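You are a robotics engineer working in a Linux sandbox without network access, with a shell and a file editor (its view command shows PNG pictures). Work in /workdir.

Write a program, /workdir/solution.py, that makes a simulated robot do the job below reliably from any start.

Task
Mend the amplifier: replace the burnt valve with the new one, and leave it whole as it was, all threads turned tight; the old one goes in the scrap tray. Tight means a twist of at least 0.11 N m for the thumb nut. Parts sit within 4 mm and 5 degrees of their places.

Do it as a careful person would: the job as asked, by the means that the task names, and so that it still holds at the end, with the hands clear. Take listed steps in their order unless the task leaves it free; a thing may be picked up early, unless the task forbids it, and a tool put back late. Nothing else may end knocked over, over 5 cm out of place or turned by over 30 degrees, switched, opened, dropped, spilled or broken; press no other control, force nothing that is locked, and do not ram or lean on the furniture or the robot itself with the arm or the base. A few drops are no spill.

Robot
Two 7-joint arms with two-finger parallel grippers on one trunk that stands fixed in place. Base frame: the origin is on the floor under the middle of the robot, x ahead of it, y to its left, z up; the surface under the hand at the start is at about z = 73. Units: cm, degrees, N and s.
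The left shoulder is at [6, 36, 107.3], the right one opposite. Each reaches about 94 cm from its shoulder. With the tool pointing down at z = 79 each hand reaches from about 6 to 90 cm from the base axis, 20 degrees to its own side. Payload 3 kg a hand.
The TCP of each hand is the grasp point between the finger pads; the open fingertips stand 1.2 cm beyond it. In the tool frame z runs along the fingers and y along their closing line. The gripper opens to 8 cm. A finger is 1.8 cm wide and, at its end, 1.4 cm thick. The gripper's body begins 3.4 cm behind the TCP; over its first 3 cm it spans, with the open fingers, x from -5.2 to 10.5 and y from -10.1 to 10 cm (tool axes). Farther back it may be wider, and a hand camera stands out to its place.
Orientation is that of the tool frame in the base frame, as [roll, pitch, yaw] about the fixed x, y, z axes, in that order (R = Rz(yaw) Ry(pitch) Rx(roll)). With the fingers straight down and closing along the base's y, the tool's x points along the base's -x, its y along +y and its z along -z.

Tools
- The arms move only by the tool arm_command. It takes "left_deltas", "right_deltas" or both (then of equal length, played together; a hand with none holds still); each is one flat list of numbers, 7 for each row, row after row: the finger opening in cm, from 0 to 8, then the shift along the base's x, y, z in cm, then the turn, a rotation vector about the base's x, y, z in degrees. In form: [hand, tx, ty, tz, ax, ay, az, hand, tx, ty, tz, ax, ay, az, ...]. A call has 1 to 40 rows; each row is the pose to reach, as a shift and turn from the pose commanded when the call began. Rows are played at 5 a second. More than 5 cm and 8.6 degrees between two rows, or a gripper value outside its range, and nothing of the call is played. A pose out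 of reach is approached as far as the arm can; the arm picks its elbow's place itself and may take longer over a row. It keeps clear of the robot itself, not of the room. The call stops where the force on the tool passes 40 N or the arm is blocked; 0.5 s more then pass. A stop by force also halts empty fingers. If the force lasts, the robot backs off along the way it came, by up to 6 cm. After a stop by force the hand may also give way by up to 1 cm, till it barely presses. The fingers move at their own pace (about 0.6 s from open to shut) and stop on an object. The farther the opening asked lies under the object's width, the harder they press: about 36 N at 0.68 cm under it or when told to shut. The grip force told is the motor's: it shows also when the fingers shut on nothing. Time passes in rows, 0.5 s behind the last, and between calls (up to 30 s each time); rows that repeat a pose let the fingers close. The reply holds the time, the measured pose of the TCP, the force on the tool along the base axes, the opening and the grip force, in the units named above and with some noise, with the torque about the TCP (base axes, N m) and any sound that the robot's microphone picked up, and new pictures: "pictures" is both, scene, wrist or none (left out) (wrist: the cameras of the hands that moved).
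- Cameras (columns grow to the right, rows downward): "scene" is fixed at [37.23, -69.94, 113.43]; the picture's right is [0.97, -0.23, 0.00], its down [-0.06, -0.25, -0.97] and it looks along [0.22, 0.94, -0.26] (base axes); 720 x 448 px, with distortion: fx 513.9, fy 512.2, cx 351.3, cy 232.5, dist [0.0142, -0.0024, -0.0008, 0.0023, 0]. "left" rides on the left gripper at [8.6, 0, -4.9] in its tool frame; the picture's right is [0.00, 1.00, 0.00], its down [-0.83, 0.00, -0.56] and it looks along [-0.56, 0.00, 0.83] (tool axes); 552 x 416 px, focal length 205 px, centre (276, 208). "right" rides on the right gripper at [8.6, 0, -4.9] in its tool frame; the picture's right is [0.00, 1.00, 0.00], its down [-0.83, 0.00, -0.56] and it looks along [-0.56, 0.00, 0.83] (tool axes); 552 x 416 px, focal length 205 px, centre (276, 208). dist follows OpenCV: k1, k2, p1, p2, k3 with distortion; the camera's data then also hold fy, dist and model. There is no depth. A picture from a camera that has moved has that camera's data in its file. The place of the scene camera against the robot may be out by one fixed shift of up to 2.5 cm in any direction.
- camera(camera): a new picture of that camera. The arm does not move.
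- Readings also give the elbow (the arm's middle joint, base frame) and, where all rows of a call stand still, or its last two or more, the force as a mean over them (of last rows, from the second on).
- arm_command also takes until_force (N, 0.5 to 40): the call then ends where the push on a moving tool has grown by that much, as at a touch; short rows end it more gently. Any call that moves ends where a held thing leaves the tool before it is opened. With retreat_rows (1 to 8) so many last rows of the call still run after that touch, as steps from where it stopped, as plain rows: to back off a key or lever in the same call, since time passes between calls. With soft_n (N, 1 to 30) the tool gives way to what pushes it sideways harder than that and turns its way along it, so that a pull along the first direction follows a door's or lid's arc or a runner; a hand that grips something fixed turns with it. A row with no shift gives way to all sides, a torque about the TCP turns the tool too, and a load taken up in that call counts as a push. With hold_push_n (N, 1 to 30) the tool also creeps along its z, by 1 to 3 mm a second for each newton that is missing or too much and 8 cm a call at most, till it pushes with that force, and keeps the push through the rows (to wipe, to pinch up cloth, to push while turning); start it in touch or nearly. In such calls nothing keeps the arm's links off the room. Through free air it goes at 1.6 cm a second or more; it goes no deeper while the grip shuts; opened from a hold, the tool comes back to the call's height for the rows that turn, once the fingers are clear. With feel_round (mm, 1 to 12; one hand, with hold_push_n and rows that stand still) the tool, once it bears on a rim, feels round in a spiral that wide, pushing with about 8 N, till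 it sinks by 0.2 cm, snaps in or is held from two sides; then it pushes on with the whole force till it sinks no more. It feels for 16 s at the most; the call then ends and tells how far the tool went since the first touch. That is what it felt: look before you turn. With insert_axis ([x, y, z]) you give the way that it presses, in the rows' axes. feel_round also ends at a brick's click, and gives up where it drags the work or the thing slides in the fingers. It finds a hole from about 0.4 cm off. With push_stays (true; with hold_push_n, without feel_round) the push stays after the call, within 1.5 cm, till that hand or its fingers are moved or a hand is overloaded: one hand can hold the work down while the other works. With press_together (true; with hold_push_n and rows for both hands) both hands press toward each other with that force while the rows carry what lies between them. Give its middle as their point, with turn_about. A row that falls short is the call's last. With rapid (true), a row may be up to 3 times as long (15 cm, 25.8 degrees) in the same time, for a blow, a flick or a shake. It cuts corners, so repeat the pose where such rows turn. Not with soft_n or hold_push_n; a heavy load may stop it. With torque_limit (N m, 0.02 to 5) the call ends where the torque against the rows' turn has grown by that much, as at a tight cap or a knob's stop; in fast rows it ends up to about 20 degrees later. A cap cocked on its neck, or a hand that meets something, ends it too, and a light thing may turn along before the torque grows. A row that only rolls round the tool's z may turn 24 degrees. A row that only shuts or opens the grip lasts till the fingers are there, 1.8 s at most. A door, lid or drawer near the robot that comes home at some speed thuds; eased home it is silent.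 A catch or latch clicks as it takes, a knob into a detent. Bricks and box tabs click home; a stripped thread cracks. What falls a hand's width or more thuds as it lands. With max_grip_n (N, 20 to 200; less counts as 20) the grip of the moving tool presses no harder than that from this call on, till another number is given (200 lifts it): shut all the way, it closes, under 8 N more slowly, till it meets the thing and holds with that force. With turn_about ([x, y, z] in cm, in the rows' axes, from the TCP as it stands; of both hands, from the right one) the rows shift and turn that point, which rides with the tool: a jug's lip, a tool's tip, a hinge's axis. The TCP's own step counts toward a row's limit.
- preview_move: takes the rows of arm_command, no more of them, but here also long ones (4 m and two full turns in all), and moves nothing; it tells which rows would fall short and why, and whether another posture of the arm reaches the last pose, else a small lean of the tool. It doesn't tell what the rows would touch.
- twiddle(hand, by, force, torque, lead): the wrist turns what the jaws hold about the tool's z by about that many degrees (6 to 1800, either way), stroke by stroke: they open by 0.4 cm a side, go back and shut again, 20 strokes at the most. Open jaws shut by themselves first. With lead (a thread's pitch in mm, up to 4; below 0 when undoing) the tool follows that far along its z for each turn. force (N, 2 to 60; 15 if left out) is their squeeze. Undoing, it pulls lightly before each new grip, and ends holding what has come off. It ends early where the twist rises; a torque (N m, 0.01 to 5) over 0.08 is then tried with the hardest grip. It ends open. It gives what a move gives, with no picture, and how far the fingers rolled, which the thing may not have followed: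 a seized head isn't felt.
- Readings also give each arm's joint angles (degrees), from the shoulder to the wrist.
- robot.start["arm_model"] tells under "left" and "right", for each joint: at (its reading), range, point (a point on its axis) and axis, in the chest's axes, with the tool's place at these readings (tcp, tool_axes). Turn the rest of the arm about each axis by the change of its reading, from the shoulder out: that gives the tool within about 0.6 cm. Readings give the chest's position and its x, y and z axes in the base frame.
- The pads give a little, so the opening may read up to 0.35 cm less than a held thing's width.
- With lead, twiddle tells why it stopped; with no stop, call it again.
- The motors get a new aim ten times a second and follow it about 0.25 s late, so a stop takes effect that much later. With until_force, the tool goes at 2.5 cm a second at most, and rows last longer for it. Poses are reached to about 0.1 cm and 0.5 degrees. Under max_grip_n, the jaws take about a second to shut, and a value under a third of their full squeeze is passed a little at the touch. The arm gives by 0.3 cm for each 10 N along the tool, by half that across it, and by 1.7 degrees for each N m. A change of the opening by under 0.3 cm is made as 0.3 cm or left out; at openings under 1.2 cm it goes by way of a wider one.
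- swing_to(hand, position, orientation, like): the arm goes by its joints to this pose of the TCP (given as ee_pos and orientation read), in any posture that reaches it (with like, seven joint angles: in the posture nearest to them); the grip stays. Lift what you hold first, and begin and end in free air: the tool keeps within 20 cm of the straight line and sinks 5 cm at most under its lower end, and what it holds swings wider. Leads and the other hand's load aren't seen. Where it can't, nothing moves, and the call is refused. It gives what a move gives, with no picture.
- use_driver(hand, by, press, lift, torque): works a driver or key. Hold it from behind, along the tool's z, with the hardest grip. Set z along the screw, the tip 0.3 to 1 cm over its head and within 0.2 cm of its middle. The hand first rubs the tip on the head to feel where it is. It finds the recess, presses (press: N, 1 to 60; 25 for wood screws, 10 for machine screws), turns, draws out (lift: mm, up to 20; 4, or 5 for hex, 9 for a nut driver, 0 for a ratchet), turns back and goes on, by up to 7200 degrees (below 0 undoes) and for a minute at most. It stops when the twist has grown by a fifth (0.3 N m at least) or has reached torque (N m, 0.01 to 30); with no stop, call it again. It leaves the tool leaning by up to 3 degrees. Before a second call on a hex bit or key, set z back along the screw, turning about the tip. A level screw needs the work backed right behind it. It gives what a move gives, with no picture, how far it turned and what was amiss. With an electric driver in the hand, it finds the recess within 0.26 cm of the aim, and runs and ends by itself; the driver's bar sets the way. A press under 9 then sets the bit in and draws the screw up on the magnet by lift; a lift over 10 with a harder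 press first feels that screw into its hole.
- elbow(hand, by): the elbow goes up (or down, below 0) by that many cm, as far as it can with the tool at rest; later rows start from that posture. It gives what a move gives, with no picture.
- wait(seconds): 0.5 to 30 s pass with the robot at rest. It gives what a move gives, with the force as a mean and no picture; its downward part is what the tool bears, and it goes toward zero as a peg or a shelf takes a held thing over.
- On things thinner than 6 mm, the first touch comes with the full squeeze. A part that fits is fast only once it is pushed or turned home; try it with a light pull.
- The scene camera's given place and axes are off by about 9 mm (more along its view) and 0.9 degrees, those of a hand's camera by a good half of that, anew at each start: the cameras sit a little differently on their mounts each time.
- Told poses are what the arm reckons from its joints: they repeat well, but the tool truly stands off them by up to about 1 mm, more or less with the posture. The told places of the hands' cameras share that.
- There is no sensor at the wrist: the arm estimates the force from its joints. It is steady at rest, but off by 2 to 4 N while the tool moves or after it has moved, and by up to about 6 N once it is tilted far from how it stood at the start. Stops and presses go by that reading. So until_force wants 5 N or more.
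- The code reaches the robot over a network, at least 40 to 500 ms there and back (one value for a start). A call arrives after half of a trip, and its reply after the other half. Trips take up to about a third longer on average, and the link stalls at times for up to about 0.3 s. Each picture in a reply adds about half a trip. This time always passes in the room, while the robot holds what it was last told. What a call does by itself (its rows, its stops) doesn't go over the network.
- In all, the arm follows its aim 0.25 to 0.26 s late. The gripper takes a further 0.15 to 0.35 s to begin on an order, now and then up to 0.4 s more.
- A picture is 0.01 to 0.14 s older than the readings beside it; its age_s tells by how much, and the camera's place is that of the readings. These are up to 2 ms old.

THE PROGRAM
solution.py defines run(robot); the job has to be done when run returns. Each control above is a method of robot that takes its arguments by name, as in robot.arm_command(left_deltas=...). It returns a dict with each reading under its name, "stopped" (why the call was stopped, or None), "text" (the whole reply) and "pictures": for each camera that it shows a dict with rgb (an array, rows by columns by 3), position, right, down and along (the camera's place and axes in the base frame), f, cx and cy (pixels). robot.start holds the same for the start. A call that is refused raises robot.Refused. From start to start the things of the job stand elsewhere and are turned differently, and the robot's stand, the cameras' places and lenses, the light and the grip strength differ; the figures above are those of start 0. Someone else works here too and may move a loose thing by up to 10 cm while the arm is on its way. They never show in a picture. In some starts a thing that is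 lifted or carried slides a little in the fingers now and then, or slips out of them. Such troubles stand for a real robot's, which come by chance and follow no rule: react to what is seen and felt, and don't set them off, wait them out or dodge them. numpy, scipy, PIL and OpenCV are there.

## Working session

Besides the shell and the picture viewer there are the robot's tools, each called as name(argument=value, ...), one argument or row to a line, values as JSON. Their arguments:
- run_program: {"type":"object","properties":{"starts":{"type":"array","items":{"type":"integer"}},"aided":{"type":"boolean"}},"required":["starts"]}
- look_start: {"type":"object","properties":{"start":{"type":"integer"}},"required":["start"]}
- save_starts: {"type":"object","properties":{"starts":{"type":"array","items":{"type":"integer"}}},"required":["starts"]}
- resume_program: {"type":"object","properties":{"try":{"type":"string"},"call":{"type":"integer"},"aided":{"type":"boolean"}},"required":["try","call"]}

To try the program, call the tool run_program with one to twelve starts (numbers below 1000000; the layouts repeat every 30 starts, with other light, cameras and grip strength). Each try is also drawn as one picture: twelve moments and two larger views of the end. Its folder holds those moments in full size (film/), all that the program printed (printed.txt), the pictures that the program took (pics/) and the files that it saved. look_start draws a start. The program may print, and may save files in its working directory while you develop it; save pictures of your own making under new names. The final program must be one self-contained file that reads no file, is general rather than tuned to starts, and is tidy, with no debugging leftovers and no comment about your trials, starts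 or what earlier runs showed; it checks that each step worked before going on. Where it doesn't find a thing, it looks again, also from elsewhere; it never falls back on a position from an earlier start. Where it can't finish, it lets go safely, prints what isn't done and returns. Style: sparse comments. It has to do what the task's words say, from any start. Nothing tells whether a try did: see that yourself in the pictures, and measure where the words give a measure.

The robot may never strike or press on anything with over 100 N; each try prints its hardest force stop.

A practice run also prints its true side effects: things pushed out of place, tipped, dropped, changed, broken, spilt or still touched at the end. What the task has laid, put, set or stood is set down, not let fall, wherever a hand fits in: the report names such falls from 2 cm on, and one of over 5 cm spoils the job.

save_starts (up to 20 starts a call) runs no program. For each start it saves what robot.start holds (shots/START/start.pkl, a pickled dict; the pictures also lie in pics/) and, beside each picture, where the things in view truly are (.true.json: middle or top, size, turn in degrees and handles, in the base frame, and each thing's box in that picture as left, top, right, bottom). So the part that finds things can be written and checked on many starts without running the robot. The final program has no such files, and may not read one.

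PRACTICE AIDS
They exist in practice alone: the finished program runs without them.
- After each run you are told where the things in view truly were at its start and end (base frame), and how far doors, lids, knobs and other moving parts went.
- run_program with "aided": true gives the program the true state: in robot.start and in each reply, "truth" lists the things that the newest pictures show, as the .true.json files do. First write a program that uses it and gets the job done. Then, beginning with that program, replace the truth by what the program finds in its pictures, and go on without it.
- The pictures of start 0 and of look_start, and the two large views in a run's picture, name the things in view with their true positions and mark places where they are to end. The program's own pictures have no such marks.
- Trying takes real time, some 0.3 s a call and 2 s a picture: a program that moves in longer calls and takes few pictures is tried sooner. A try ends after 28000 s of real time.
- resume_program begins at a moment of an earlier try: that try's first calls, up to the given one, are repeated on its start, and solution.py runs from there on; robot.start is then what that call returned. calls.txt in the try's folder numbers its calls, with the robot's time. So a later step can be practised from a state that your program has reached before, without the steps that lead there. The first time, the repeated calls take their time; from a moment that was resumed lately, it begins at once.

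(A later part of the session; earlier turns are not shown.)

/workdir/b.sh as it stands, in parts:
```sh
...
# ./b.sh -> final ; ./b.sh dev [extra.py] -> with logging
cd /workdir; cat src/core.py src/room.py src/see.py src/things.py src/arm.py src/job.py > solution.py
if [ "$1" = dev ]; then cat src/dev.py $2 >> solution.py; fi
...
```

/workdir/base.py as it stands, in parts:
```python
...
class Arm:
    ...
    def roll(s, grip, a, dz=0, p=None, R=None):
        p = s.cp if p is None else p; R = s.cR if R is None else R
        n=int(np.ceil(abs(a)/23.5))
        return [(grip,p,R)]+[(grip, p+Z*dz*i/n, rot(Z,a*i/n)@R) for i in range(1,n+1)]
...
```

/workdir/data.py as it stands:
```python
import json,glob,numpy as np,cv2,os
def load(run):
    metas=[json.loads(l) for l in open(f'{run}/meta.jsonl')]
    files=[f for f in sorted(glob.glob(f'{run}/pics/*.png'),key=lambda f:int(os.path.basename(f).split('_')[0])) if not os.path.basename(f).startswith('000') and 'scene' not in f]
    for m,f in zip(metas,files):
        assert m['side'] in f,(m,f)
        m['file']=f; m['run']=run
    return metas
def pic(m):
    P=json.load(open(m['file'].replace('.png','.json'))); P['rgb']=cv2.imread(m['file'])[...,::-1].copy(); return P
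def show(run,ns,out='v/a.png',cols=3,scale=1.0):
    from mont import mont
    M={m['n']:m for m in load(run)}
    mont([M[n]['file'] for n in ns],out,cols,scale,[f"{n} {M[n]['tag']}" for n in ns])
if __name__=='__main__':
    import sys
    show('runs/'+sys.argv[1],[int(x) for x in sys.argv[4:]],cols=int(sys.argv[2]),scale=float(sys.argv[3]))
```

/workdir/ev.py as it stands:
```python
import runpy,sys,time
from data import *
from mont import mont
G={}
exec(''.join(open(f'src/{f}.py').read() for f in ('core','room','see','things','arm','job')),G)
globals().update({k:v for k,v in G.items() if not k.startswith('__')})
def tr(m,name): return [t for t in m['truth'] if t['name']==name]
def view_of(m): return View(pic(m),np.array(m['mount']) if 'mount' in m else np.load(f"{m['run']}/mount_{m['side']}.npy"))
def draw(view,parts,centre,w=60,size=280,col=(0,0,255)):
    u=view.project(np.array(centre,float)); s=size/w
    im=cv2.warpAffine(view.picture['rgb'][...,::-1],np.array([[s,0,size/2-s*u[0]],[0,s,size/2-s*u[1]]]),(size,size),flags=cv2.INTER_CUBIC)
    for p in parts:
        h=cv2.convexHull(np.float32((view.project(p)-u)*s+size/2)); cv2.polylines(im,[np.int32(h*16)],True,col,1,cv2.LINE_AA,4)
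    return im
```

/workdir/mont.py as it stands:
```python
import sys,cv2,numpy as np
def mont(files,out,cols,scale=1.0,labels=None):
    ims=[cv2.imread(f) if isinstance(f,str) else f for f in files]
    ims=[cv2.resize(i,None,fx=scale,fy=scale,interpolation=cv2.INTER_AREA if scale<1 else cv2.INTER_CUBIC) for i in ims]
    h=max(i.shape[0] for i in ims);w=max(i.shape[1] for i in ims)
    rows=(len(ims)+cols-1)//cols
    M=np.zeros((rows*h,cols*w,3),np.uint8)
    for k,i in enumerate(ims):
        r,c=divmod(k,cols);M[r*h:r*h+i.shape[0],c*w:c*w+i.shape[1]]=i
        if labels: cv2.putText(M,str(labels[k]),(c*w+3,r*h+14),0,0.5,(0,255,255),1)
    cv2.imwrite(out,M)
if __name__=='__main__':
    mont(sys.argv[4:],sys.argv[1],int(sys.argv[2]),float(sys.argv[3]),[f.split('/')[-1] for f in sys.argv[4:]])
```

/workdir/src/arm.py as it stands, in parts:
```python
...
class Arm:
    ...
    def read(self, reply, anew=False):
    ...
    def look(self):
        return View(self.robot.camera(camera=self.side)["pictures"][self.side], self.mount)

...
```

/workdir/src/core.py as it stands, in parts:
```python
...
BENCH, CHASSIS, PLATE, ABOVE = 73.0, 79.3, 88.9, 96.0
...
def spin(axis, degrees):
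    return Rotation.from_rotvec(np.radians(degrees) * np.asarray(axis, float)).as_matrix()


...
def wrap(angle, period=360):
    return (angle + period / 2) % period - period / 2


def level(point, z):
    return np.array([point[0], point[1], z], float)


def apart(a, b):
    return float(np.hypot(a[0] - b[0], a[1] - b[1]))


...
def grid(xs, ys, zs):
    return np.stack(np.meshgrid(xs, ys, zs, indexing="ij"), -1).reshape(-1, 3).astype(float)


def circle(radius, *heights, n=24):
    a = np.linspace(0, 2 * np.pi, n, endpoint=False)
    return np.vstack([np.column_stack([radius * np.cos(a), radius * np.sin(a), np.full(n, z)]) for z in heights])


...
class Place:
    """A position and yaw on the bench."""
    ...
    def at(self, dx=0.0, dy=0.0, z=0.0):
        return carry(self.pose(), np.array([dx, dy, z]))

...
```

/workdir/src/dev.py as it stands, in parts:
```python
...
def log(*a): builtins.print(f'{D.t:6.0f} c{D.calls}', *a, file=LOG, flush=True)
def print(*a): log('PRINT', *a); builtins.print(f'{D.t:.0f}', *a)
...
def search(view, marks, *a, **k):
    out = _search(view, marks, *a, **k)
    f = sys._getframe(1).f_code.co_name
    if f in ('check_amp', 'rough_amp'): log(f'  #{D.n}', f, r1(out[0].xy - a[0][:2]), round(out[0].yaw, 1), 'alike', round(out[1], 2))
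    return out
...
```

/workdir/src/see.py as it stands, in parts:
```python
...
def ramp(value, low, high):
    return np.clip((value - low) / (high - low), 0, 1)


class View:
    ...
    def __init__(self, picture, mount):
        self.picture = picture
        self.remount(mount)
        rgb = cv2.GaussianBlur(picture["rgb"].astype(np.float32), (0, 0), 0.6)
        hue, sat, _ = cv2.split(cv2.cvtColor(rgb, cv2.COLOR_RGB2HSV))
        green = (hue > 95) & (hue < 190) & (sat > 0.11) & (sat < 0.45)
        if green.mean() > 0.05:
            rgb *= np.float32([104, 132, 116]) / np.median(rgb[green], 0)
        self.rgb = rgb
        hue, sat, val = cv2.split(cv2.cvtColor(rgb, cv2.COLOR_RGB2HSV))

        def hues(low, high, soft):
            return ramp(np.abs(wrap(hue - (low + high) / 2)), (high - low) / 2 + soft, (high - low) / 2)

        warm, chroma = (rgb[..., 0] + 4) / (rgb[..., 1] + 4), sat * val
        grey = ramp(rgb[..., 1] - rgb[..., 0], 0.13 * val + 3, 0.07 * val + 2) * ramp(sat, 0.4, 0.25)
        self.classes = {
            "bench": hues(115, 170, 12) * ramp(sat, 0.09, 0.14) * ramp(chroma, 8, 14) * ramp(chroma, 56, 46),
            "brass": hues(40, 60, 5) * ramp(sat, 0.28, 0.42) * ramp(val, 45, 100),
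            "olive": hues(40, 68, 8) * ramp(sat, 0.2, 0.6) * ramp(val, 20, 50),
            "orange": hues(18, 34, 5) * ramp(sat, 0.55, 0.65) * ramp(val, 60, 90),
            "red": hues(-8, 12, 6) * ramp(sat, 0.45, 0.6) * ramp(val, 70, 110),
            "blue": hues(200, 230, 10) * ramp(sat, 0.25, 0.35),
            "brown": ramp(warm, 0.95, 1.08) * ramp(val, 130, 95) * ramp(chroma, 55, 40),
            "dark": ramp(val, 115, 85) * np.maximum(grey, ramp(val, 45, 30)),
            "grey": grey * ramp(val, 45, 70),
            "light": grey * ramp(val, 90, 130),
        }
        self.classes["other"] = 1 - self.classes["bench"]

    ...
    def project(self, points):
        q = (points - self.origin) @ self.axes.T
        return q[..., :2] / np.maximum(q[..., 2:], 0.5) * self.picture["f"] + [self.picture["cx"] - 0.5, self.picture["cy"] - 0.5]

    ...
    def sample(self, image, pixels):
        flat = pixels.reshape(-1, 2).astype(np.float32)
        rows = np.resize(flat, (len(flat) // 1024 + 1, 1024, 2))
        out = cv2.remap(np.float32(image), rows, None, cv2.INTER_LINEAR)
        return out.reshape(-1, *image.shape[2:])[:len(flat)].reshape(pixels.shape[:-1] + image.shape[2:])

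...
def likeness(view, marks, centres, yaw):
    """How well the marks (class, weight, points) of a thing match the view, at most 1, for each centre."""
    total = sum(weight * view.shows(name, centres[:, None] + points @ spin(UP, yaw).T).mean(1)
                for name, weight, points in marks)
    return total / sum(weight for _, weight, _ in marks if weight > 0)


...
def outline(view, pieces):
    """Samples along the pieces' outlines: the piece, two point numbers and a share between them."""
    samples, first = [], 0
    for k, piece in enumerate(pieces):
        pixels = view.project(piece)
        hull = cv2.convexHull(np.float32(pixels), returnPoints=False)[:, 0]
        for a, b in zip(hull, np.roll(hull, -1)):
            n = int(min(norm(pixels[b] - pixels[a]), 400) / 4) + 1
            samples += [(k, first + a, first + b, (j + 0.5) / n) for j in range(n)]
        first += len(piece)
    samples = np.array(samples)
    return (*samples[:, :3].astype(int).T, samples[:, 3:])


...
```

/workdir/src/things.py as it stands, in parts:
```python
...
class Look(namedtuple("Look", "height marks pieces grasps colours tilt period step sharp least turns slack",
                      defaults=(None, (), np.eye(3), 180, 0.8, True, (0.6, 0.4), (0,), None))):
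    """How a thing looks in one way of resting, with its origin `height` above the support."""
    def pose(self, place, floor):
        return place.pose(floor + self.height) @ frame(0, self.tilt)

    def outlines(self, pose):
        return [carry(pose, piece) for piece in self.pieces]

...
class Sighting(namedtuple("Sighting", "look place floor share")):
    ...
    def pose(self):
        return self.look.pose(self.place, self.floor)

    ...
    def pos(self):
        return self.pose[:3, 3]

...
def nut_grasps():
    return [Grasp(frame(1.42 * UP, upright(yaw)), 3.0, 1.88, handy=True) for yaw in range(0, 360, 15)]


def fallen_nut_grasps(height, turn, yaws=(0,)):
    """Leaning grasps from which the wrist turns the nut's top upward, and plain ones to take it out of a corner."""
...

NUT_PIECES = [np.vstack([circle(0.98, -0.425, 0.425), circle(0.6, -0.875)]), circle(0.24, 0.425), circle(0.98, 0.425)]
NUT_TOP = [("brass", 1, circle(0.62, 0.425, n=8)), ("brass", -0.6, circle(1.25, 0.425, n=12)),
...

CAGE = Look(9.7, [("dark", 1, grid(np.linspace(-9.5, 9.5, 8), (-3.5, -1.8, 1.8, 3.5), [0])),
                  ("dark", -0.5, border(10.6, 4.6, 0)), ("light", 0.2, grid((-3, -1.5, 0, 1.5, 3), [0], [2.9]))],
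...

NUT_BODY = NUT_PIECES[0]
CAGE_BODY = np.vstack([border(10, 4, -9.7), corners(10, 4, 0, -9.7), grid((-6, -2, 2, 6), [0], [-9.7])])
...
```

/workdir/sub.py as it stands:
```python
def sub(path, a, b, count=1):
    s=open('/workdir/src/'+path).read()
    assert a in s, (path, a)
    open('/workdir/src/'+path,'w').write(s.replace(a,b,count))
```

View /workdir/v/a.png

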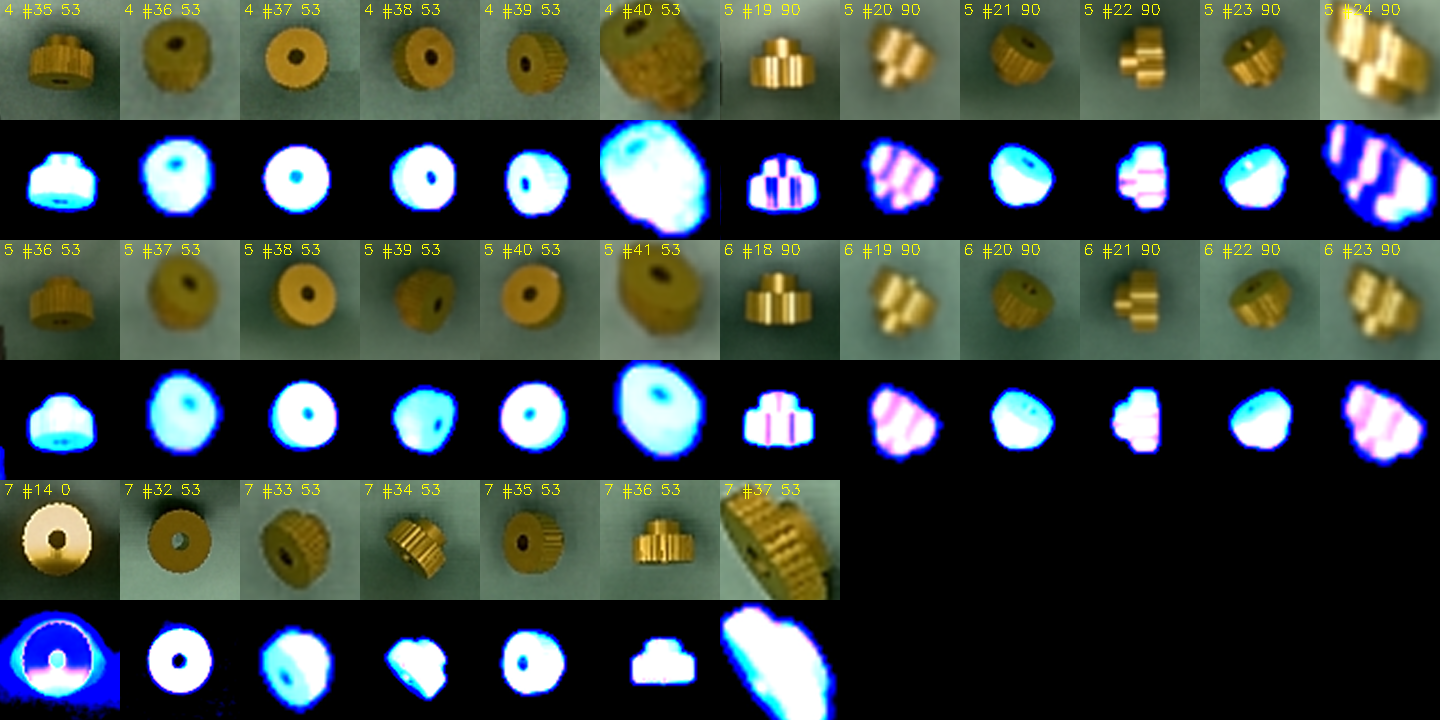

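```bash
cd /workdir && python3 - <<'EOF'
from sub import sub
sub('see.py','''    samples, first = [], 0
    for k, piece in enumerate(pieces):
        pixels = view.project(piece)
        hull = cv2.convexHull(np.float32(pixels), returnPoints=False)[:, 0]
        for a, b in zip(hull, np.roll(hull, -1)):
            n = int(min(norm(pixels[b] - pixels[a]), 400) / 4) + 1
            samples += [(k, first + a, first + b, (j + 0.5) / n) for j in range(n)]
        first += len(piece)
    samples = np.array(samples)
''','''    pixels = np.float32(view.project(np.vstack(pieces)))
    starts = np.cumsum([0, *map(len, pieces)])
    hulls = [a + cv2.convexHull(pixels[a:b], returnPoints=False)[:, 0] for a, b in zip(starts, starts[1:])]
    depths = [norm(piece.mean(0) - view.origin) for piece in pieces]
    samples = []
    for k, hull in enumerate(hulls):
        nearer = [pixels[other] for other, depth in zip(hulls, depths) if depth < depths[k]]
        for a, b in zip(hull, np.roll(hull, -1)):
            n = int(min(norm(pixels[b] - pixels[a]), 400) / 4) + 1
            for share in (np.arange(n) + 0.5) / n:
                spot = (pixels[a] + share * (pixels[b] - pixels[a])).tolist()
                if all(cv2.pointPolygonTest(cover, spot, True) < 0.3 for cover in nearer):
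                    samples.append((k, a, b, share))
    samples = np.array(samples)
''')
sub('see.py','''"""Samples along the pieces' outlines:''','''"""Samples along what shows of the pieces' outlines:''')
sub('see.py','''            "brass": hues(40, 60, 5) * ramp(sat, 0.28, 0.42) * ramp(val, 45, 100),''',
'''            "brass": np.maximum(hues(36, 62, 6) * ramp(sat, 0.28, 0.42) * ramp(val, 35, 70),
                                hues(25, 60, 8) * ramp(sat, 0.08, 0.16) * ramp(val, 190, 220)),''')
s=open('src/things.py').read()
a=s.index('NUT_PIECES ='); b=s.index('CAGE = Look')
s=s[:a]+'''NUT_PIECES = [circle(0.98, -0.425, 0.425), circle(0.55, -0.875, -0.425), circle(0.98, 0.425), circle(0.98, -0.425),
              circle(0.55, -0.875, n=16), circle(0.25, 0.425, n=16), circle(0.25, -0.875, n=16)]
NUT_TOP = [("brass", 1, circle(0.62, 0.425, n=8)), ("brass", -0.6, circle(1.25, 0.425, n=12)),
           ("brass", -0.15, circle(0, 0.425, n=1))]
NUT = Look(0.875, [("brass", 1, circle(0.55, -0.1, 0.1, n=6)), ("brass", -0.7, circle(1.6, 0, n=12))], NUT_PIECES,
           nut_grasps(), ("brass", "brass") + ("",) * 5, period=0, step=0.3, least=(0.55, 0.55), slack=(0.2, 6))
NUT_LOOKS = [NUT, NUT._replace(height=0.425, tilt=spin(Y, 180), grasps=fallen_nut_grasps(0.425, 73, range(0, 360, 30))),
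             *(NUT._replace(height=height, tilt=spin(Y, tilt), period=360, turns=range(0, 360, 30),
                            grasps=fallen_nut_grasps(height, min(tilt, 70))) for height, tilt in ((1.0, 53), (0.98, 90)))]

'''+s[b:]
s=s.replace('NUT_BODY = NUT_PIECES[0]','NUT_BODY = np.vstack(NUT_PIECES[:2])')
open('src/things.py','w').write(s)
EOF
cat > t15.py <<'EOF'
from ev import *
import glob
ims=[];lab=[];bad=0;n=0
for r in sys.argv[1:]:
    for m in load('runs/'+r):
        if 'mount' in m and not any(m['mount']): continue
        T=[t for t in tr(m,'thumb nut') if t['centre'][2]<75]
        if r=='016_start1' and m['n']>22: T=[dict(centre=[56.3,-9.15,73.6],tilt=180,yaw=0)]
        if not T or m.get('load') or m['tag']=='nut_held': continue
        t=min(T,key=lambda t:apart(t['centre'],m['pos']))
        if apart(t['centre'],m['pos'])>9: continue
        v=view_of(m); c=np.array(t['centre']); t0=time.time()
        S=[L._replace(least=(0.3,0.)).spot(v,c+[.3,-.2,0],1.0) for L in NUT_LOOKS]
        sh=[s.share if s else 0 for s in S]; k=int(np.argmax(sh)); s=S[k]; want={0:0,180:1,53:2,90:3}[min((0,180,53,90),key=lambda a:abs(a-t['tilt']))]
        n+=1; ok=k==want; bad+=not ok
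        if not ok or want or sh[0]<0.7 or sorted(sh)[-2]>sh[k]-0.1: print(r[4:],m['n'],'h%.0f'%(m['pos'][2]-73),want,'' if ok else 'WRONG',np.round(sh,2),s and ((s.pos-c)[:2].round(2),round(wrap(s.place.yaw-t['yaw']-90,180)) if k>1 else '',round(s.place.yaw),round(float(likeness(v,NUT.marks,s.pos[None],0)[0]),2)),round(time.time()-t0,1))
        if not ok and s: ims.append(draw(v,s.look.outlines(s.pose),c,205*4/np.linalg.norm(v.origin-c),160)); lab.append(f"{r[9:]} {m['n']} {want}>{k}")
print(n,bad)
if ims: mont(ims[:18],'v/a.png',9,1,lab)
EOF
python3 t15.py 016_start1 017_start4 017_start5 017_start6 017_start7
```

```text
start1 23 h24 1 WRONG [1.   0.62 0.95 0.61] (array([-0.03, -0.02]), '', 0, 1.0) 1.5
start1 24 h8 1 WRONG [0.84 0.71 0.73 0.61] (array([-0.09, -0.28]), '', 0, 0.87) 1.3
start1 25 h5 1 WRONG [0.61 0.51 0.69 0.57] (array([-0.17, -0.36]), -30, 240, 0.93) 1.1
start1 26 h24 1 WRONG [1.   0.69 0.94 0.66] (array([-0.02, -0.02]), '', 0, 1.0) 1.2
start1 27 h8 1 WRONG [0.85 0.56 0.8  0.59] (array([-0.12, -0.26]), '', 0, 0.86) 1.3
start1 28 h5 1 WRONG [0.57 0.54 0.69 0.57] (array([-0.19, -0.37]), -28, 242, 0.92) 1.3
start1 29 h24 1 WRONG [1.   0.69 0.94 0.64] (array([-0.01, -0.03]), '', 0, 1.0) 1.4
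start1 30 h8 1 WRONG [0.86 0.74 0.85 0.59] (array([-0.11, -0.29]), '', 0, 0.89) 1.5
start1 31 h5 1 WRONG [0.59 0.55 0.68 0.53] (array([-0.18, -0.42]), -32, 238, 0.92) 1.3
start1 32 h24 1 WRONG [1.   0.65 0.9  0.62] (array([-0.01, -0.02]), '', 0, 1.0) 1.2
start1 33 h8 1 WRONG [0.83 0.76 0.82 0.58] (array([-0.11, -0.26]), '', 0, 0.88) 1.3
start1 34 h5 1 WRONG [0.69 0.57 0.7  0.58] (array([-0.18, -0.38]), -33, 237, 0.93) 1.3
start1 35 h24 1 WRONG [0.97 0.69 0.92 0.64] (array([-0.03, -0.  ]), '', 0, 1.0) 1.5
start1 36 h8 1 WRONG [0.79 0.54 0.76 0.59] (array([-0.13, -0.26]), '', 0, 0.85) 1.3
start1 37 h5 1 WRONG [0.62 0.57 0.77 0.54] (array([-0.2 , -0.43]), -31, 239, 0.98) 1.2
start4 12 h24 0  [1.   0.64 0.92 0.62] (array([ 0.  , -0.09]), '', 0, 1.0) 1.4
start4 18 h5 0  [0.95 0.4  0.87 0.49] (array([-0.01, -0.12]), '', 0, 1.0) 1.2
start4 19 h24 0  [1.   0.64 0.94 0.62] (array([ 0.01, -0.11]), '', 0, 1.0) 1.8
start4 29 h24 0  [1.   0.63 0.92 0.58] (array([ 0.05, -0.08]), '', 0, 1.0) 1.5
start4 35 h5 2  [0.46 0.44 0.94 0.59] (array([-0.18, -0.07]), 24, 191, 0.82) 1.6
start4 36 h24 2  [0.85 0.62 0.91 0.62] (array([-0.15, -0.08]), 21, 188, 0.99) 1.5
start4 37 h8 2  [0.69 0.54 0.74 0.73] (array([-0.14, -0.12]), 14, 181, 1.0) 1.8
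start4 38 h11 2  [0.73 0.47 0.97 0.68] (array([-0.17, -0.07]), 27, 194, 1.0) 1.5
start4 39 h11 2  [0.63 0.47 0.89 0.61] (array([-0.15, -0.06]), 24, 191, 0.99) 1.2
start5 14 h9 0 WRONG [0.16 0.57 0.82 0.56] (array([-0.16, -0.09]), 40, 246, 0.9) 1.4
start5 19 h5 3  [0.51 0.53 0.6  0.81] (array([-0.26,  0.07]), 0, 152, 0.81) 1.1
start5 20 h24 3  [0.36 0.62 0.48 0.78] (array([-0.25,  0.01]), -4, 148, 0.87) 1.3
start5 21 h8 3  [0.57 0.39 0.66 0.81] (array([-0.27,  0.05]), 0, 152, 0.84) 1.3
start5 22 h11 3  [0.37 0.45 0.51 0.92] (array([-0.25,  0.08]), -1, 151, 1.0) 1.2
start5 23 h11 3  [0.36 0.58 0.59 0.81] (array([-0.27,  0.03]), 1, 153, 0.86) 1.3
start5 32 h5 0 WRONG [0.15 0.31 0.64 0.45] (array([-0.17, -0.21]), 12, 252, 0.8) 1.4
start5 36 h5 2  [0.41 0.15 0.82 0.54] (array([-0.22,  0.08]), 0, 150, 0.79) 1.2
start5 37 h24 2  [0.86 0.62 0.9  0.6 ] (array([-0.2 ,  0.05]), 4, 154, 0.99) 1.1
start5 38 h8 2  [0.54 0.55 0.66 0.47] (array([-0.28,  0.08]), -4, 146, 1.0) 1.3
start5 39 h11 2  [0.52 0.43 0.78 0.49] (array([-0.23,  0.03]), 0, 150, 0.92) 1.1
start5 40 h11 2  [0.54 0.55 0.88 0.53] (array([-0.27,  0.06]), -5, 145, 1.0) 1.3
start6 12 h24 0  [0.97 0.6  0.91 0.6 ] (array([0.13, 0.04]), '', 0, 1.0) 1.2
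start6 18 h5 3  [0.46 0.46 0.51 0.82] (array([-0.08,  0.1 ]), 1, 151, 1.0) 1.3
start6 19 h24 3  [0.35 0.62 0.49 0.68] (array([-0.07,  0.11]), -1, 149, 0.8) 1.3
start6 20 h8 3  [0.47 0.43 0.68 0.81] (array([-0.05,  0.09]), 0, 150, 0.95) 1.5
start6 21 h11 3  [0.3  0.4  0.54 0.92] (array([-0.1 ,  0.08]), 0, 150, 0.9) 1.3
start6 22 h11 3  [0.54 0.58 0.72 0.77] (array([-0.06,  0.06]), 0, 150, 0.9) 1.2
start6 29 h24 3  [0.41 0.4  0.51 0.6 ] (array([-0.13,  0.12]), 3, 153, 0.89) 1.4
start6 36 h24 0  [0.99 0.59 0.91 0.59] (array([ 0.1 , -0.05]), '', 0, 1.0) 1.3
start6 40 h24 0  [1.   0.6  0.92 0.6 ] (array([ 0.11, -0.06]), '', 0, 1.0) 1.3
start7 12 h24 0  [0.97 0.65 0.94 0.58] (array([0.13, 0.04]), '', 0, 1.0) 1.3
start7 13 h9 0  [1.   0.61 0.9  0.55] (array([0.12, 0.07]), '', 0, 1.0) 1.4
start7 15 h23 0  [1.   0.66 0.96 0.66] (array([0.15, 0.1 ]), '', 0, 1.0) 1.2
start7 16 h24 0  [1.   0.65 0.93 0.6 ] (array([0.14, 0.06]), '', 0, 1.0) 1.3
start7 18 h11 0  [0.87 0.43 0.78 0.54] (array([0.12, 0.03]), '', 0, 0.96) 1.3
start7 26 h24 0  [1.   0.6  0.93 0.62] (array([ 0.06, -0.  ]), '', 0, 1.0) 1.3
start7 27 h9 0  [0.84 0.39 0.76 0.6 ] (array([0.04, 0.04]), '', 0, 1.0) 1.3
start7 32 h5 2  [0.58 0.3  1.   0.71] (array([ 0.2 , -0.22]), -6, 320, 0.79) 1.3
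start7 33 h24 2  [0.87 0.59 0.9  0.7 ] (array([ 0.21, -0.14]), -23, 303, 0.96) 1.1
start7 34 h8 2  [0.38 0.41 0.81 0.52] (array([ 0.21, -0.17]), -22, 304, 0.82) 1.2
start7 35 h11 2  [0.7  0.5  0.89 0.64] (array([ 0.2 , -0.14]), 25, 171, 0.97) 1.0
start7 36 h11 2  [0.33 0.48 0.69 0.48] (array([ 0.2 , -0.16]), -26, -60, 0.91) 1.4
80 17
```

```bash
cd /workdir && cat > t16.py <<'EOF'
from ev import *
from scipy.optimize import minimize
N=48
class Patch:
    def __init__(s,view,centre,w=0.7):
        s.view=view
        px=view.project(centre+np.vstack([circle(1.45,0),circle(1.0,-1,1)])); s.corner=px.min(0); s.scale=N/np.ptp(px,axis=0)
        pts=s.corner+grid(np.arange(N),np.arange(N),[0])[:,1::-1]/s.scale
        b=view.sample(view.classes['brass'],pts); val=np.log(view.sample(view.rgb.max(2),pts)+8)
        mid=np.median(val[b>0.5]) if (b>0.5).any() else 0
        s.f=np.array([b,w*view.sample(view.classes['other'],pts)*np.clip(val-mid,-1.2,0.5)])
    def misfit(s,pieces):
        L=np.zeros((N,N),np.uint8)
        for k in np.argsort([0.001*k-norm(p.mean(0)-s.view.origin) for k,p in enumerate(pieces)]):
            cv2.fillConvexPoly(L,np.int32(16*cv2.convexHull(np.float32((s.view.project(pieces[k])-s.corner)*s.scale))),int(k)+1,shift=4)
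        L=L.ravel(); n=np.bincount(L)+1e-9
        return 1-sum((np.bincount(L,f-f.mean())**2/n).sum() for f in s.f)/(s.f.var(1).sum()*L.size)
def best(v,c):
    p,a=search(v,NUT.marks,level(c,73.85),1.0,0.3,[0]); P=Patch(v,p.at(z=73.8)); out=[]
    for L in NUT_LOOKS:
        f=lambda n:P.misfit(L.outlines(L.pose(Place(n,n[2]),BENCH)))
        R=[]
        for turn in L.turns:
            n=np.array([*p.xy,turn]); e=f(n)
            for st in (0.2,0.1,0.05):
                for _ in range(4):
                    T=[n+d*st*np.array([1,1,70]) for d in np.vstack([np.eye(3)[:2+(L.period>0)],-np.eye(3)[:2+(L.period>0)]])]; E=[f(t) for t in T]
                    if min(E)>=e: break
                    n,e=T[int(np.argmin(E))],min(E)
            R.append((e,n))
        out.append(min(R,key=lambda r:r[0]))
    return out
ims=[];lab=[];bad=0;n=0
for r in sys.argv[1:]:
    for m in load('runs/'+r):
        if 'mount' in m and not any(m['mount']): continue
        T=[t for t in tr(m,'thumb nut') if t['centre'][2]<75]
        if r=='016_start1' and m['n']>22: T=[dict(centre=[56.3,-9.15,73.6],tilt=180,yaw=0)]
        if not T or m.get('load') or m['tag']=='nut_held' or r=='016_start1' and 25<m['n']<35: continue
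        t=min(T,key=lambda t:apart(t['centre'],m['pos']))
        if apart(t['centre'],m['pos'])>9: continue
        v=view_of(m); c=np.array(t['centre']); t0=time.time()
        S=best(v,c+[.3,-.2,0]); sh=[s[0] for s in S]; k=int(np.argmin(sh)); s=S[k][1]; want={0:0,180:1,53:2,90:3}[min((0,180,53,90),key=lambda a:abs(a-t['tilt']))]
        n+=1; ok=k==want; bad+=not ok
        if not ok or want or sorted(sh)[1]<sh[k]*1.3: print(r[9:],m['n'],'h%.0f'%(m['pos'][2]-73),want,'' if ok else 'WRONG',np.round(sh,2),(s[:2]-c[:2]).round(2),round(s[2]) if k>1 else '',round(time.time()-t0,1))
        if not ok: L=NUT_LOOKS[k]; ims.append(draw(v,L.outlines(L.pose(Place(s,s[2]),73)),c,205*4/np.linalg.norm(v.origin-c),160)); lab.append(f"{r[9:]} {m['n']} {want}>{k}")
print(n,bad)
if ims: mont(ims[:18],'v/a.png',9,1,lab)
EOF
python3 t16.py 016_start1 017_start4 017_start5 017_start6 017_start7
```

```text
1 23 h24 1 WRONG [0.18 0.2  0.21 0.42] [-0.05 -0.04]  0.4
1 24 h8 1  [0.17 0.14 0.29 0.3 ] [ 0.09 -0.03]  0.4
1 25 h5 1  [0.22 0.18 0.36 0.33] [0.1  0.06]  0.4
1 35 h24 1 WRONG [0.15 0.17 0.19 0.4 ] [ 0.   -0.05]  0.5
1 36 h8 1  [0.17 0.12 0.29 0.31] [0.04 0.02]  0.5
1 37 h5 1  [0.23 0.17 0.37 0.34] [0.08 0.03]  0.3
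4 12 h24 0 WRONG [0.19 0.21 0.18 0.42] [ 0.01 -0.12] 157 0.4
4 18 h5 0 WRONG [0.31 0.35 0.31 0.52] [-0.02 -0.1 ] -38 0.5
4 19 h24 0  [0.14 0.17 0.15 0.39] [ 0.   -0.15]  0.5
4 20 h8 0  [0.14 0.17 0.16 0.18] [ 0.1  -0.12]  0.4
4 22 h11 0  [0.18 0.21 0.23 0.22] [ 0.1 -0.2]  0.5
4 29 h24 0  [0.16 0.19 0.17 0.39] [ 0.03 -0.07]  0.5
4 30 h9 0  [0.14 0.18 0.26 0.26] [ 0.03 -0.13]  0.4
4 35 h5 2  [0.34 0.32 0.16 0.27] [-0.16 -0.11] 191 0.5
4 36 h24 2 WRONG [0.14 0.13 0.18 0.3 ] [-0.12 -0.08]  0.5
4 37 h8 2  [0.17 0.18 0.11 0.18] [-0.19 -0.11] 180 0.6
4 38 h11 2  [0.19 0.17 0.13 0.2 ] [-0.19 -0.11] 187 0.6
4 39 h11 2  [0.18 0.17 0.11 0.13] [-0.15 -0.07] 198 0.5
5 13 h24 0 WRONG [0.19 0.19 0.22 0.36] [ 0.12 -0.03]  0.4
5 19 h5 3  [0.43 0.37 0.34 0.23] [-0.26  0.13] 152 0.4
5 20 h24 3  [0.4  0.3  0.21 0.19] [-0.22  0.04] 154 0.5
5 21 h8 3  [0.25 0.2  0.23 0.18] [-0.2   0.06] 145 0.4
5 22 h11 3  [0.39 0.3  0.28 0.22] [-0.22  0.08] 150 0.4
5 23 h11 3 WRONG [0.22 0.16 0.21 0.18] [-0.03 -0.18]  0.4
5 30 h24 0 WRONG [0.18 0.18 0.2  0.37] [ 0.07 -0.08]  0.4
5 36 h5 2  [0.33 0.3  0.11 0.21] [-0.23  0.12] 148 0.5
5 37 h24 2 WRONG [0.14 0.13 0.16 0.29] [-0.17  0.03]  0.4
5 38 h8 2  [0.2  0.19 0.16 0.22] [-0.27  0.1 ] 164 0.8
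5 39 h11 2  [0.2  0.2  0.15 0.17] [-0.21  0.05] 138 0.4
5 40 h11 2  [0.15 0.14 0.11 0.19] [-0.3   0.06] 142 0.5
6 12 h24 0 WRONG [0.15 0.18 0.14 0.39] [0.13 0.02] 160 0.4
6 13 h9 0  [0.14 0.18 0.27 0.27] [0.15 0.03]  0.5
6 18 h5 3  [0.42 0.34 0.34 0.2 ] [-0.07  0.15] 150 0.4
6 19 h24 3  [0.37 0.26 0.21 0.17] [-0.07  0.11] 148 0.4
6 20 h8 3 WRONG [0.15 0.14 0.13 0.15] [ 0.2 -0.1] 157 0.5
6 21 h11 3  [0.4  0.32 0.27 0.17] [-0.1   0.13] 152 0.4
6 22 h11 3 WRONG [0.24 0.18 0.2  0.19] [ 0.18 -0.17]  0.4
6 29 h24 3 WRONG [0.33 0.23 0.18 0.19] [ 0.25 -0.15] 154 0.4
6 36 h24 0  [0.12 0.13 0.12 0.35] [ 0.08 -0.08]  0.5
6 37 h8 0 WRONG [0.15 0.17 0.13 0.17] [ 0.3  -0.05] 180 0.6
6 38 h11 0  [0.13 0.17 0.15 0.18] [ 0.1 -0.1]  0.5
6 39 h11 0  [0.16 0.2  0.2  0.2 ] [ 0.13 -0.15]  0.5
6 40 h24 0 WRONG [0.14 0.16 0.14 0.37] [ 0.13 -0.07] 157 0.4
7 12 h24 0  [0.16 0.19 0.2  0.42] [0.13 0.  ]  0.4
7 13 h9 0  [0.3  0.33 0.35 0.55] [0.13 0.08]  0.4
7 14 h5 0 WRONG [0.37 0.39 0.37 0.5 ] [0.18 0.08] 362 0.4
7 15 h23 0 WRONG [0.3  0.32 0.29 0.54] [0.13 0.13] 18 0.4
7 16 h24 0  [0.19 0.22 0.22 0.45] [0.13 0.03]  0.5
7 17 h8 0  [0.15 0.2  0.18 0.21] [0.15 0.06]  0.4
7 26 h24 0  [0.16 0.19 0.19 0.42] [ 0.04 -0.  ]  0.5
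7 32 h5 2 WRONG [0.25 0.19 0.42 0.22] [-0.43  0.47]  0.6
7 33 h24 2  [0.21 0.18 0.17 0.26] [ 0.2 -0.1] 312 0.5
7 34 h8 2  [0.38 0.34 0.14 0.27] [ 0.25 -0.15] 302 0.5
7 35 h11 2  [0.21 0.18 0.12 0.18] [ 0.19 -0.14] 309 0.4
7 36 h11 2  [0.32 0.3  0.15 0.3 ] [ 0.2  -0.17] 306 0.4
71 18
```

```bash
cd /workdir && cat > t17.py <<'EOF'
from ev import *
N=48
class Patch:
    def __init__(s,view,centre,w=0.7):
        s.view=view
        px=view.project(centre+np.vstack([circle(1.45,0),circle(1.0,-1,1)])); s.corner=px.min(0); s.scale=N/np.ptp(px,axis=0)
        pts=s.corner+grid(np.arange(N),np.arange(N),[0])[:,1::-1]/s.scale
        b=view.sample(view.classes['brass'],pts); val=np.log(view.sample(view.rgb.max(2),pts)+8)
        mid=np.median(val[b>0.5]) if (b>0.5).any() else 0
        s.f=np.array([b,w*view.sample(view.classes['other'],pts)*np.clip(val-mid,-1.2,0.5)])
    def misfit(s,pieces):
        L=np.zeros((N,N),np.uint8)
        for k in np.argsort([0.001*k-norm(p.mean(0)-s.view.origin) for k,p in enumerate(pieces)]):
            cv2.fillConvexPoly(L,np.int32(16*cv2.convexHull(np.float32((s.view.project(pieces[k])-s.corner)*s.scale))),int(k)+1,shift=4)
        L=L.ravel(); n=np.bincount(L)+1e-9
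        return 1-sum((np.bincount(L,f-f.mean())**2/n).sum() for f in s.f)/(s.f.var(1).sum()*L.size)
def best(V,c,w):
    p,a=search(V[0],NUT.marks,level(c,73.85),1.0,0.3,[0]); P=[Patch(v,p.at(z=73.8),w) for v in V]; out=[]
    for L in NUT_LOOKS:
        f=lambda n:np.mean([q.misfit(L.outlines(L.pose(Place(n,n[2]),BENCH))) for q in P])
        R=[]
        for turn in L.turns:
            n=np.array([*p.xy,turn]); e=f(n)
            for st in (0.2,0.1,0.05):
                for _ in range(4):
                    T=[n+d*st*np.array([1,1,70]) for d in np.vstack([np.eye(3)[:2+(L.period>0)],-np.eye(3)[:2+(L.period>0)]])]; E=[f(t) for t in T]
                    if min(E)>=e: break
                    n,e=T[int(np.argmin(E))],min(E)
            R.append((e,n))
        out.append(min(R,key=lambda r:r[0]))
    return out
for r,ns in (('016_start1',(23,24,36)),('017_start4',(19,20,21,22)),('017_start4',(36,37,38,39)),('017_start5',(20,21,22,23)),('017_start5',(37,38,39,40)),('017_start6',(19,20,21,22)),('017_start6',(36,37,38,39)),('017_start7',(16,17,18,19)),('017_start7',(33,34,35,36))):
    M={m['n']:m for m in load('runs/'+r)}; m=M[ns[1]]
    t=min(tr(m,'thumb nut') or [dict(centre=[56.3,-9.15,73.6],tilt=180,yaw=0)],key=lambda t:apart(t['centre'],m['pos'])); c=np.array(t['centre'])
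    V=[view_of(M[n]) for n in ns]
    for w in (0.7,1.5):
      for sel in ([0,1],[0,1,2],[0,2,3]):
        if max(sel)>=len(V): continue
        S=best([V[i] for i in sel],c,w); sh=[s[0] for s in S]; k=int(np.argmin(sh)); s=S[k][1]; want={0:0,180:1,53:2,90:3}[min((0,180,53,90),key=lambda a:abs(a-t['tilt']))]
        print(r[9:],ns[0],w,sel,want,'' if k==want else 'WRONG',np.round(sh,2),(s[:2]-c[:2]).round(2),round(s[2]) if k>1 else '')
EOF
python3 t17.py
```

```text
1 23 0.7 [0, 1] 1  [0.26 0.17 0.25 0.39] [ 0.05 -0.02] 
1 23 0.7 [0, 1, 2] 1  [0.26 0.16 0.27 0.37] [ 0.05 -0.02] 
1 23 1.5 [0, 1] 1  [0.41 0.29 0.5  0.57] [ 0.05 -0.02] 
1 23 1.5 [0, 1, 2] 1  [0.37 0.26 0.52 0.52] [ 0.05 -0.02] 
4 19 0.7 [0, 1] 0  [0.15 0.24 0.19 0.28] [ 0.06 -0.14] 
4 19 0.7 [0, 1, 2] 0  [0.14 0.27 0.21 0.29] [ 0.01 -0.14] 
4 19 0.7 [0, 2, 3] 0  [0.15 0.28 0.21 0.33] [ 0.01 -0.14] 
4 19 1.5 [0, 1] 0  [0.23 0.33 0.34 0.41] [ 0.01 -0.14] 
4 19 1.5 [0, 1, 2] 0  [0.2  0.34 0.39 0.43] [ 0.01 -0.14] 
4 19 1.5 [0, 2, 3] 0  [0.22 0.37 0.42 0.5 ] [ 0.01 -0.14] 
4 36 0.7 [0, 1] 2  [0.17 0.24 0.16 0.26] [-0.12 -0.12] 178
4 36 0.7 [0, 1, 2] 2  [0.18 0.3  0.16 0.27] [-0.17 -0.12] 180
4 36 0.7 [0, 2, 3] 2  [0.19 0.26 0.16 0.28] [-0.12 -0.07] 192
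4 36 1.5 [0, 1] 2  [0.29 0.34 0.2  0.37] [-0.12 -0.12] 180
4 36 1.5 [0, 1, 2] 2  [0.31 0.4  0.21 0.4 ] [-0.17 -0.12] 180
4 36 1.5 [0, 2, 3] 2  [0.28 0.34 0.2  0.37] [-0.12 -0.07] 192
5 20 0.7 [0, 1] 3  [0.32 0.28 0.25 0.2 ] [-0.25  0.05] 150
5 20 0.7 [0, 1, 2] 3  [0.35 0.32 0.3  0.2 ] [-0.25  0.05] 150
5 20 0.7 [0, 2, 3] 3  [0.34 0.32 0.3  0.21] [-0.25  0.05] 150
5 20 1.5 [0, 1] 3  [0.45 0.36 0.4  0.31] [-0.25  0.05] 150
5 20 1.5 [0, 1, 2] 3  [0.46 0.4  0.46 0.36] [-0.25  0.05] 150
5 20 1.5 [0, 2, 3] 3  [0.47 0.4  0.46 0.37] [-0.25  0.05] 150
5 37 0.7 [0, 1] 2 WRONG [0.19 0.21 0.2  0.3 ] [-0.22  0.11] 
5 37 0.7 [0, 1, 2] 2  [0.24 0.21 0.2  0.31] [-0.22  0.06] 148
5 37 0.7 [0, 2, 3] 2  [0.23 0.23 0.18 0.3 ] [-0.22  0.01] 140
5 37 1.5 [0, 1] 2  [0.32 0.33 0.25 0.41] [-0.22  0.06] 153
5 37 1.5 [0, 1, 2] 2  [0.34 0.31 0.25 0.4 ] [-0.22  0.01] 142
5 37 1.5 [0, 2, 3] 2  [0.3  0.3  0.23 0.37] [-0.22  0.01] 142
6 19 0.7 [0, 1] 3  [0.27 0.23 0.21 0.18] [-0.01  0.08] 146
6 19 0.7 [0, 1, 2] 3  [0.32 0.28 0.26 0.19] [-0.06  0.08] 148
6 19 0.7 [0, 2, 3] 3  [0.34 0.3  0.28 0.19] [-0.06  0.08] 154
6 19 1.5 [0, 1] 3  [0.35 0.27 0.3  0.26] [-0.01  0.08] 146
6 19 1.5 [0, 1, 2] 3  [0.4  0.33 0.37 0.31] [-0.06  0.08] 154
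6 19 1.5 [0, 2, 3] 3  [0.44 0.37 0.41 0.31] [-0.06  0.08] 154
6 36 0.7 [0, 1] 0  [0.13 0.22 0.17 0.26] [ 0.13 -0.05] 
6 36 0.7 [0, 1, 2] 0  [0.13 0.25 0.19 0.26] [ 0.13 -0.05] 
6 36 0.7 [0, 2, 3] 0  [0.15 0.28 0.2  0.31] [ 0.08 -0.05] 
6 36 1.5 [0, 1] 0  [0.21 0.3  0.3  0.37] [ 0.13 -0.05] 
6 36 1.5 [0, 1, 2] 0  [0.2  0.32 0.33 0.39] [ 0.13 -0.05] 
6 36 1.5 [0, 2, 3] 0  [0.22 0.37 0.38 0.47] [ 0.08 -0.05] 
7 16 0.7 [0, 1] 0  [0.17 0.28 0.22 0.33] [0.13 0.03] 
7 16 0.7 [0, 1, 2] 0  [0.15 0.29 0.24 0.33] [0.13 0.03] 
7 16 0.7 [0, 2, 3] 0  [0.17 0.3  0.26 0.36] [0.13 0.03] 
7 16 1.5 [0, 1] 0  [0.27 0.38 0.41 0.49] [0.13 0.03] 
7 16 1.5 [0, 1, 2] 0  [0.23 0.38 0.44 0.5 ] [0.13 0.03] 
7 16 1.5 [0, 2, 3] 0  [0.26 0.39 0.49 0.55] [0.08 0.03] 
7 33 0.7 [0, 1] 2  [0.34 0.27 0.17 0.28] [ 0.23 -0.13] 306
7 33 0.7 [0, 1, 2] 2  [0.3  0.28 0.15 0.31] [ 0.23 -0.13] 306
7 33 0.7 [0, 2, 3] 2  [0.29 0.26 0.16 0.32] [ 0.18 -0.13] 304
7 33 1.5 [0, 1] 2  [0.44 0.39 0.23 0.36] [ 0.23 -0.18] 302
7 33 1.5 [0, 1, 2] 2  [0.4  0.38 0.21 0.4 ] [ 0.23 -0.13] 306
7 33 1.5 [0, 2, 3] 2  [0.37 0.36 0.23 0.4 ] [ 0.23 -0.13] 306
```

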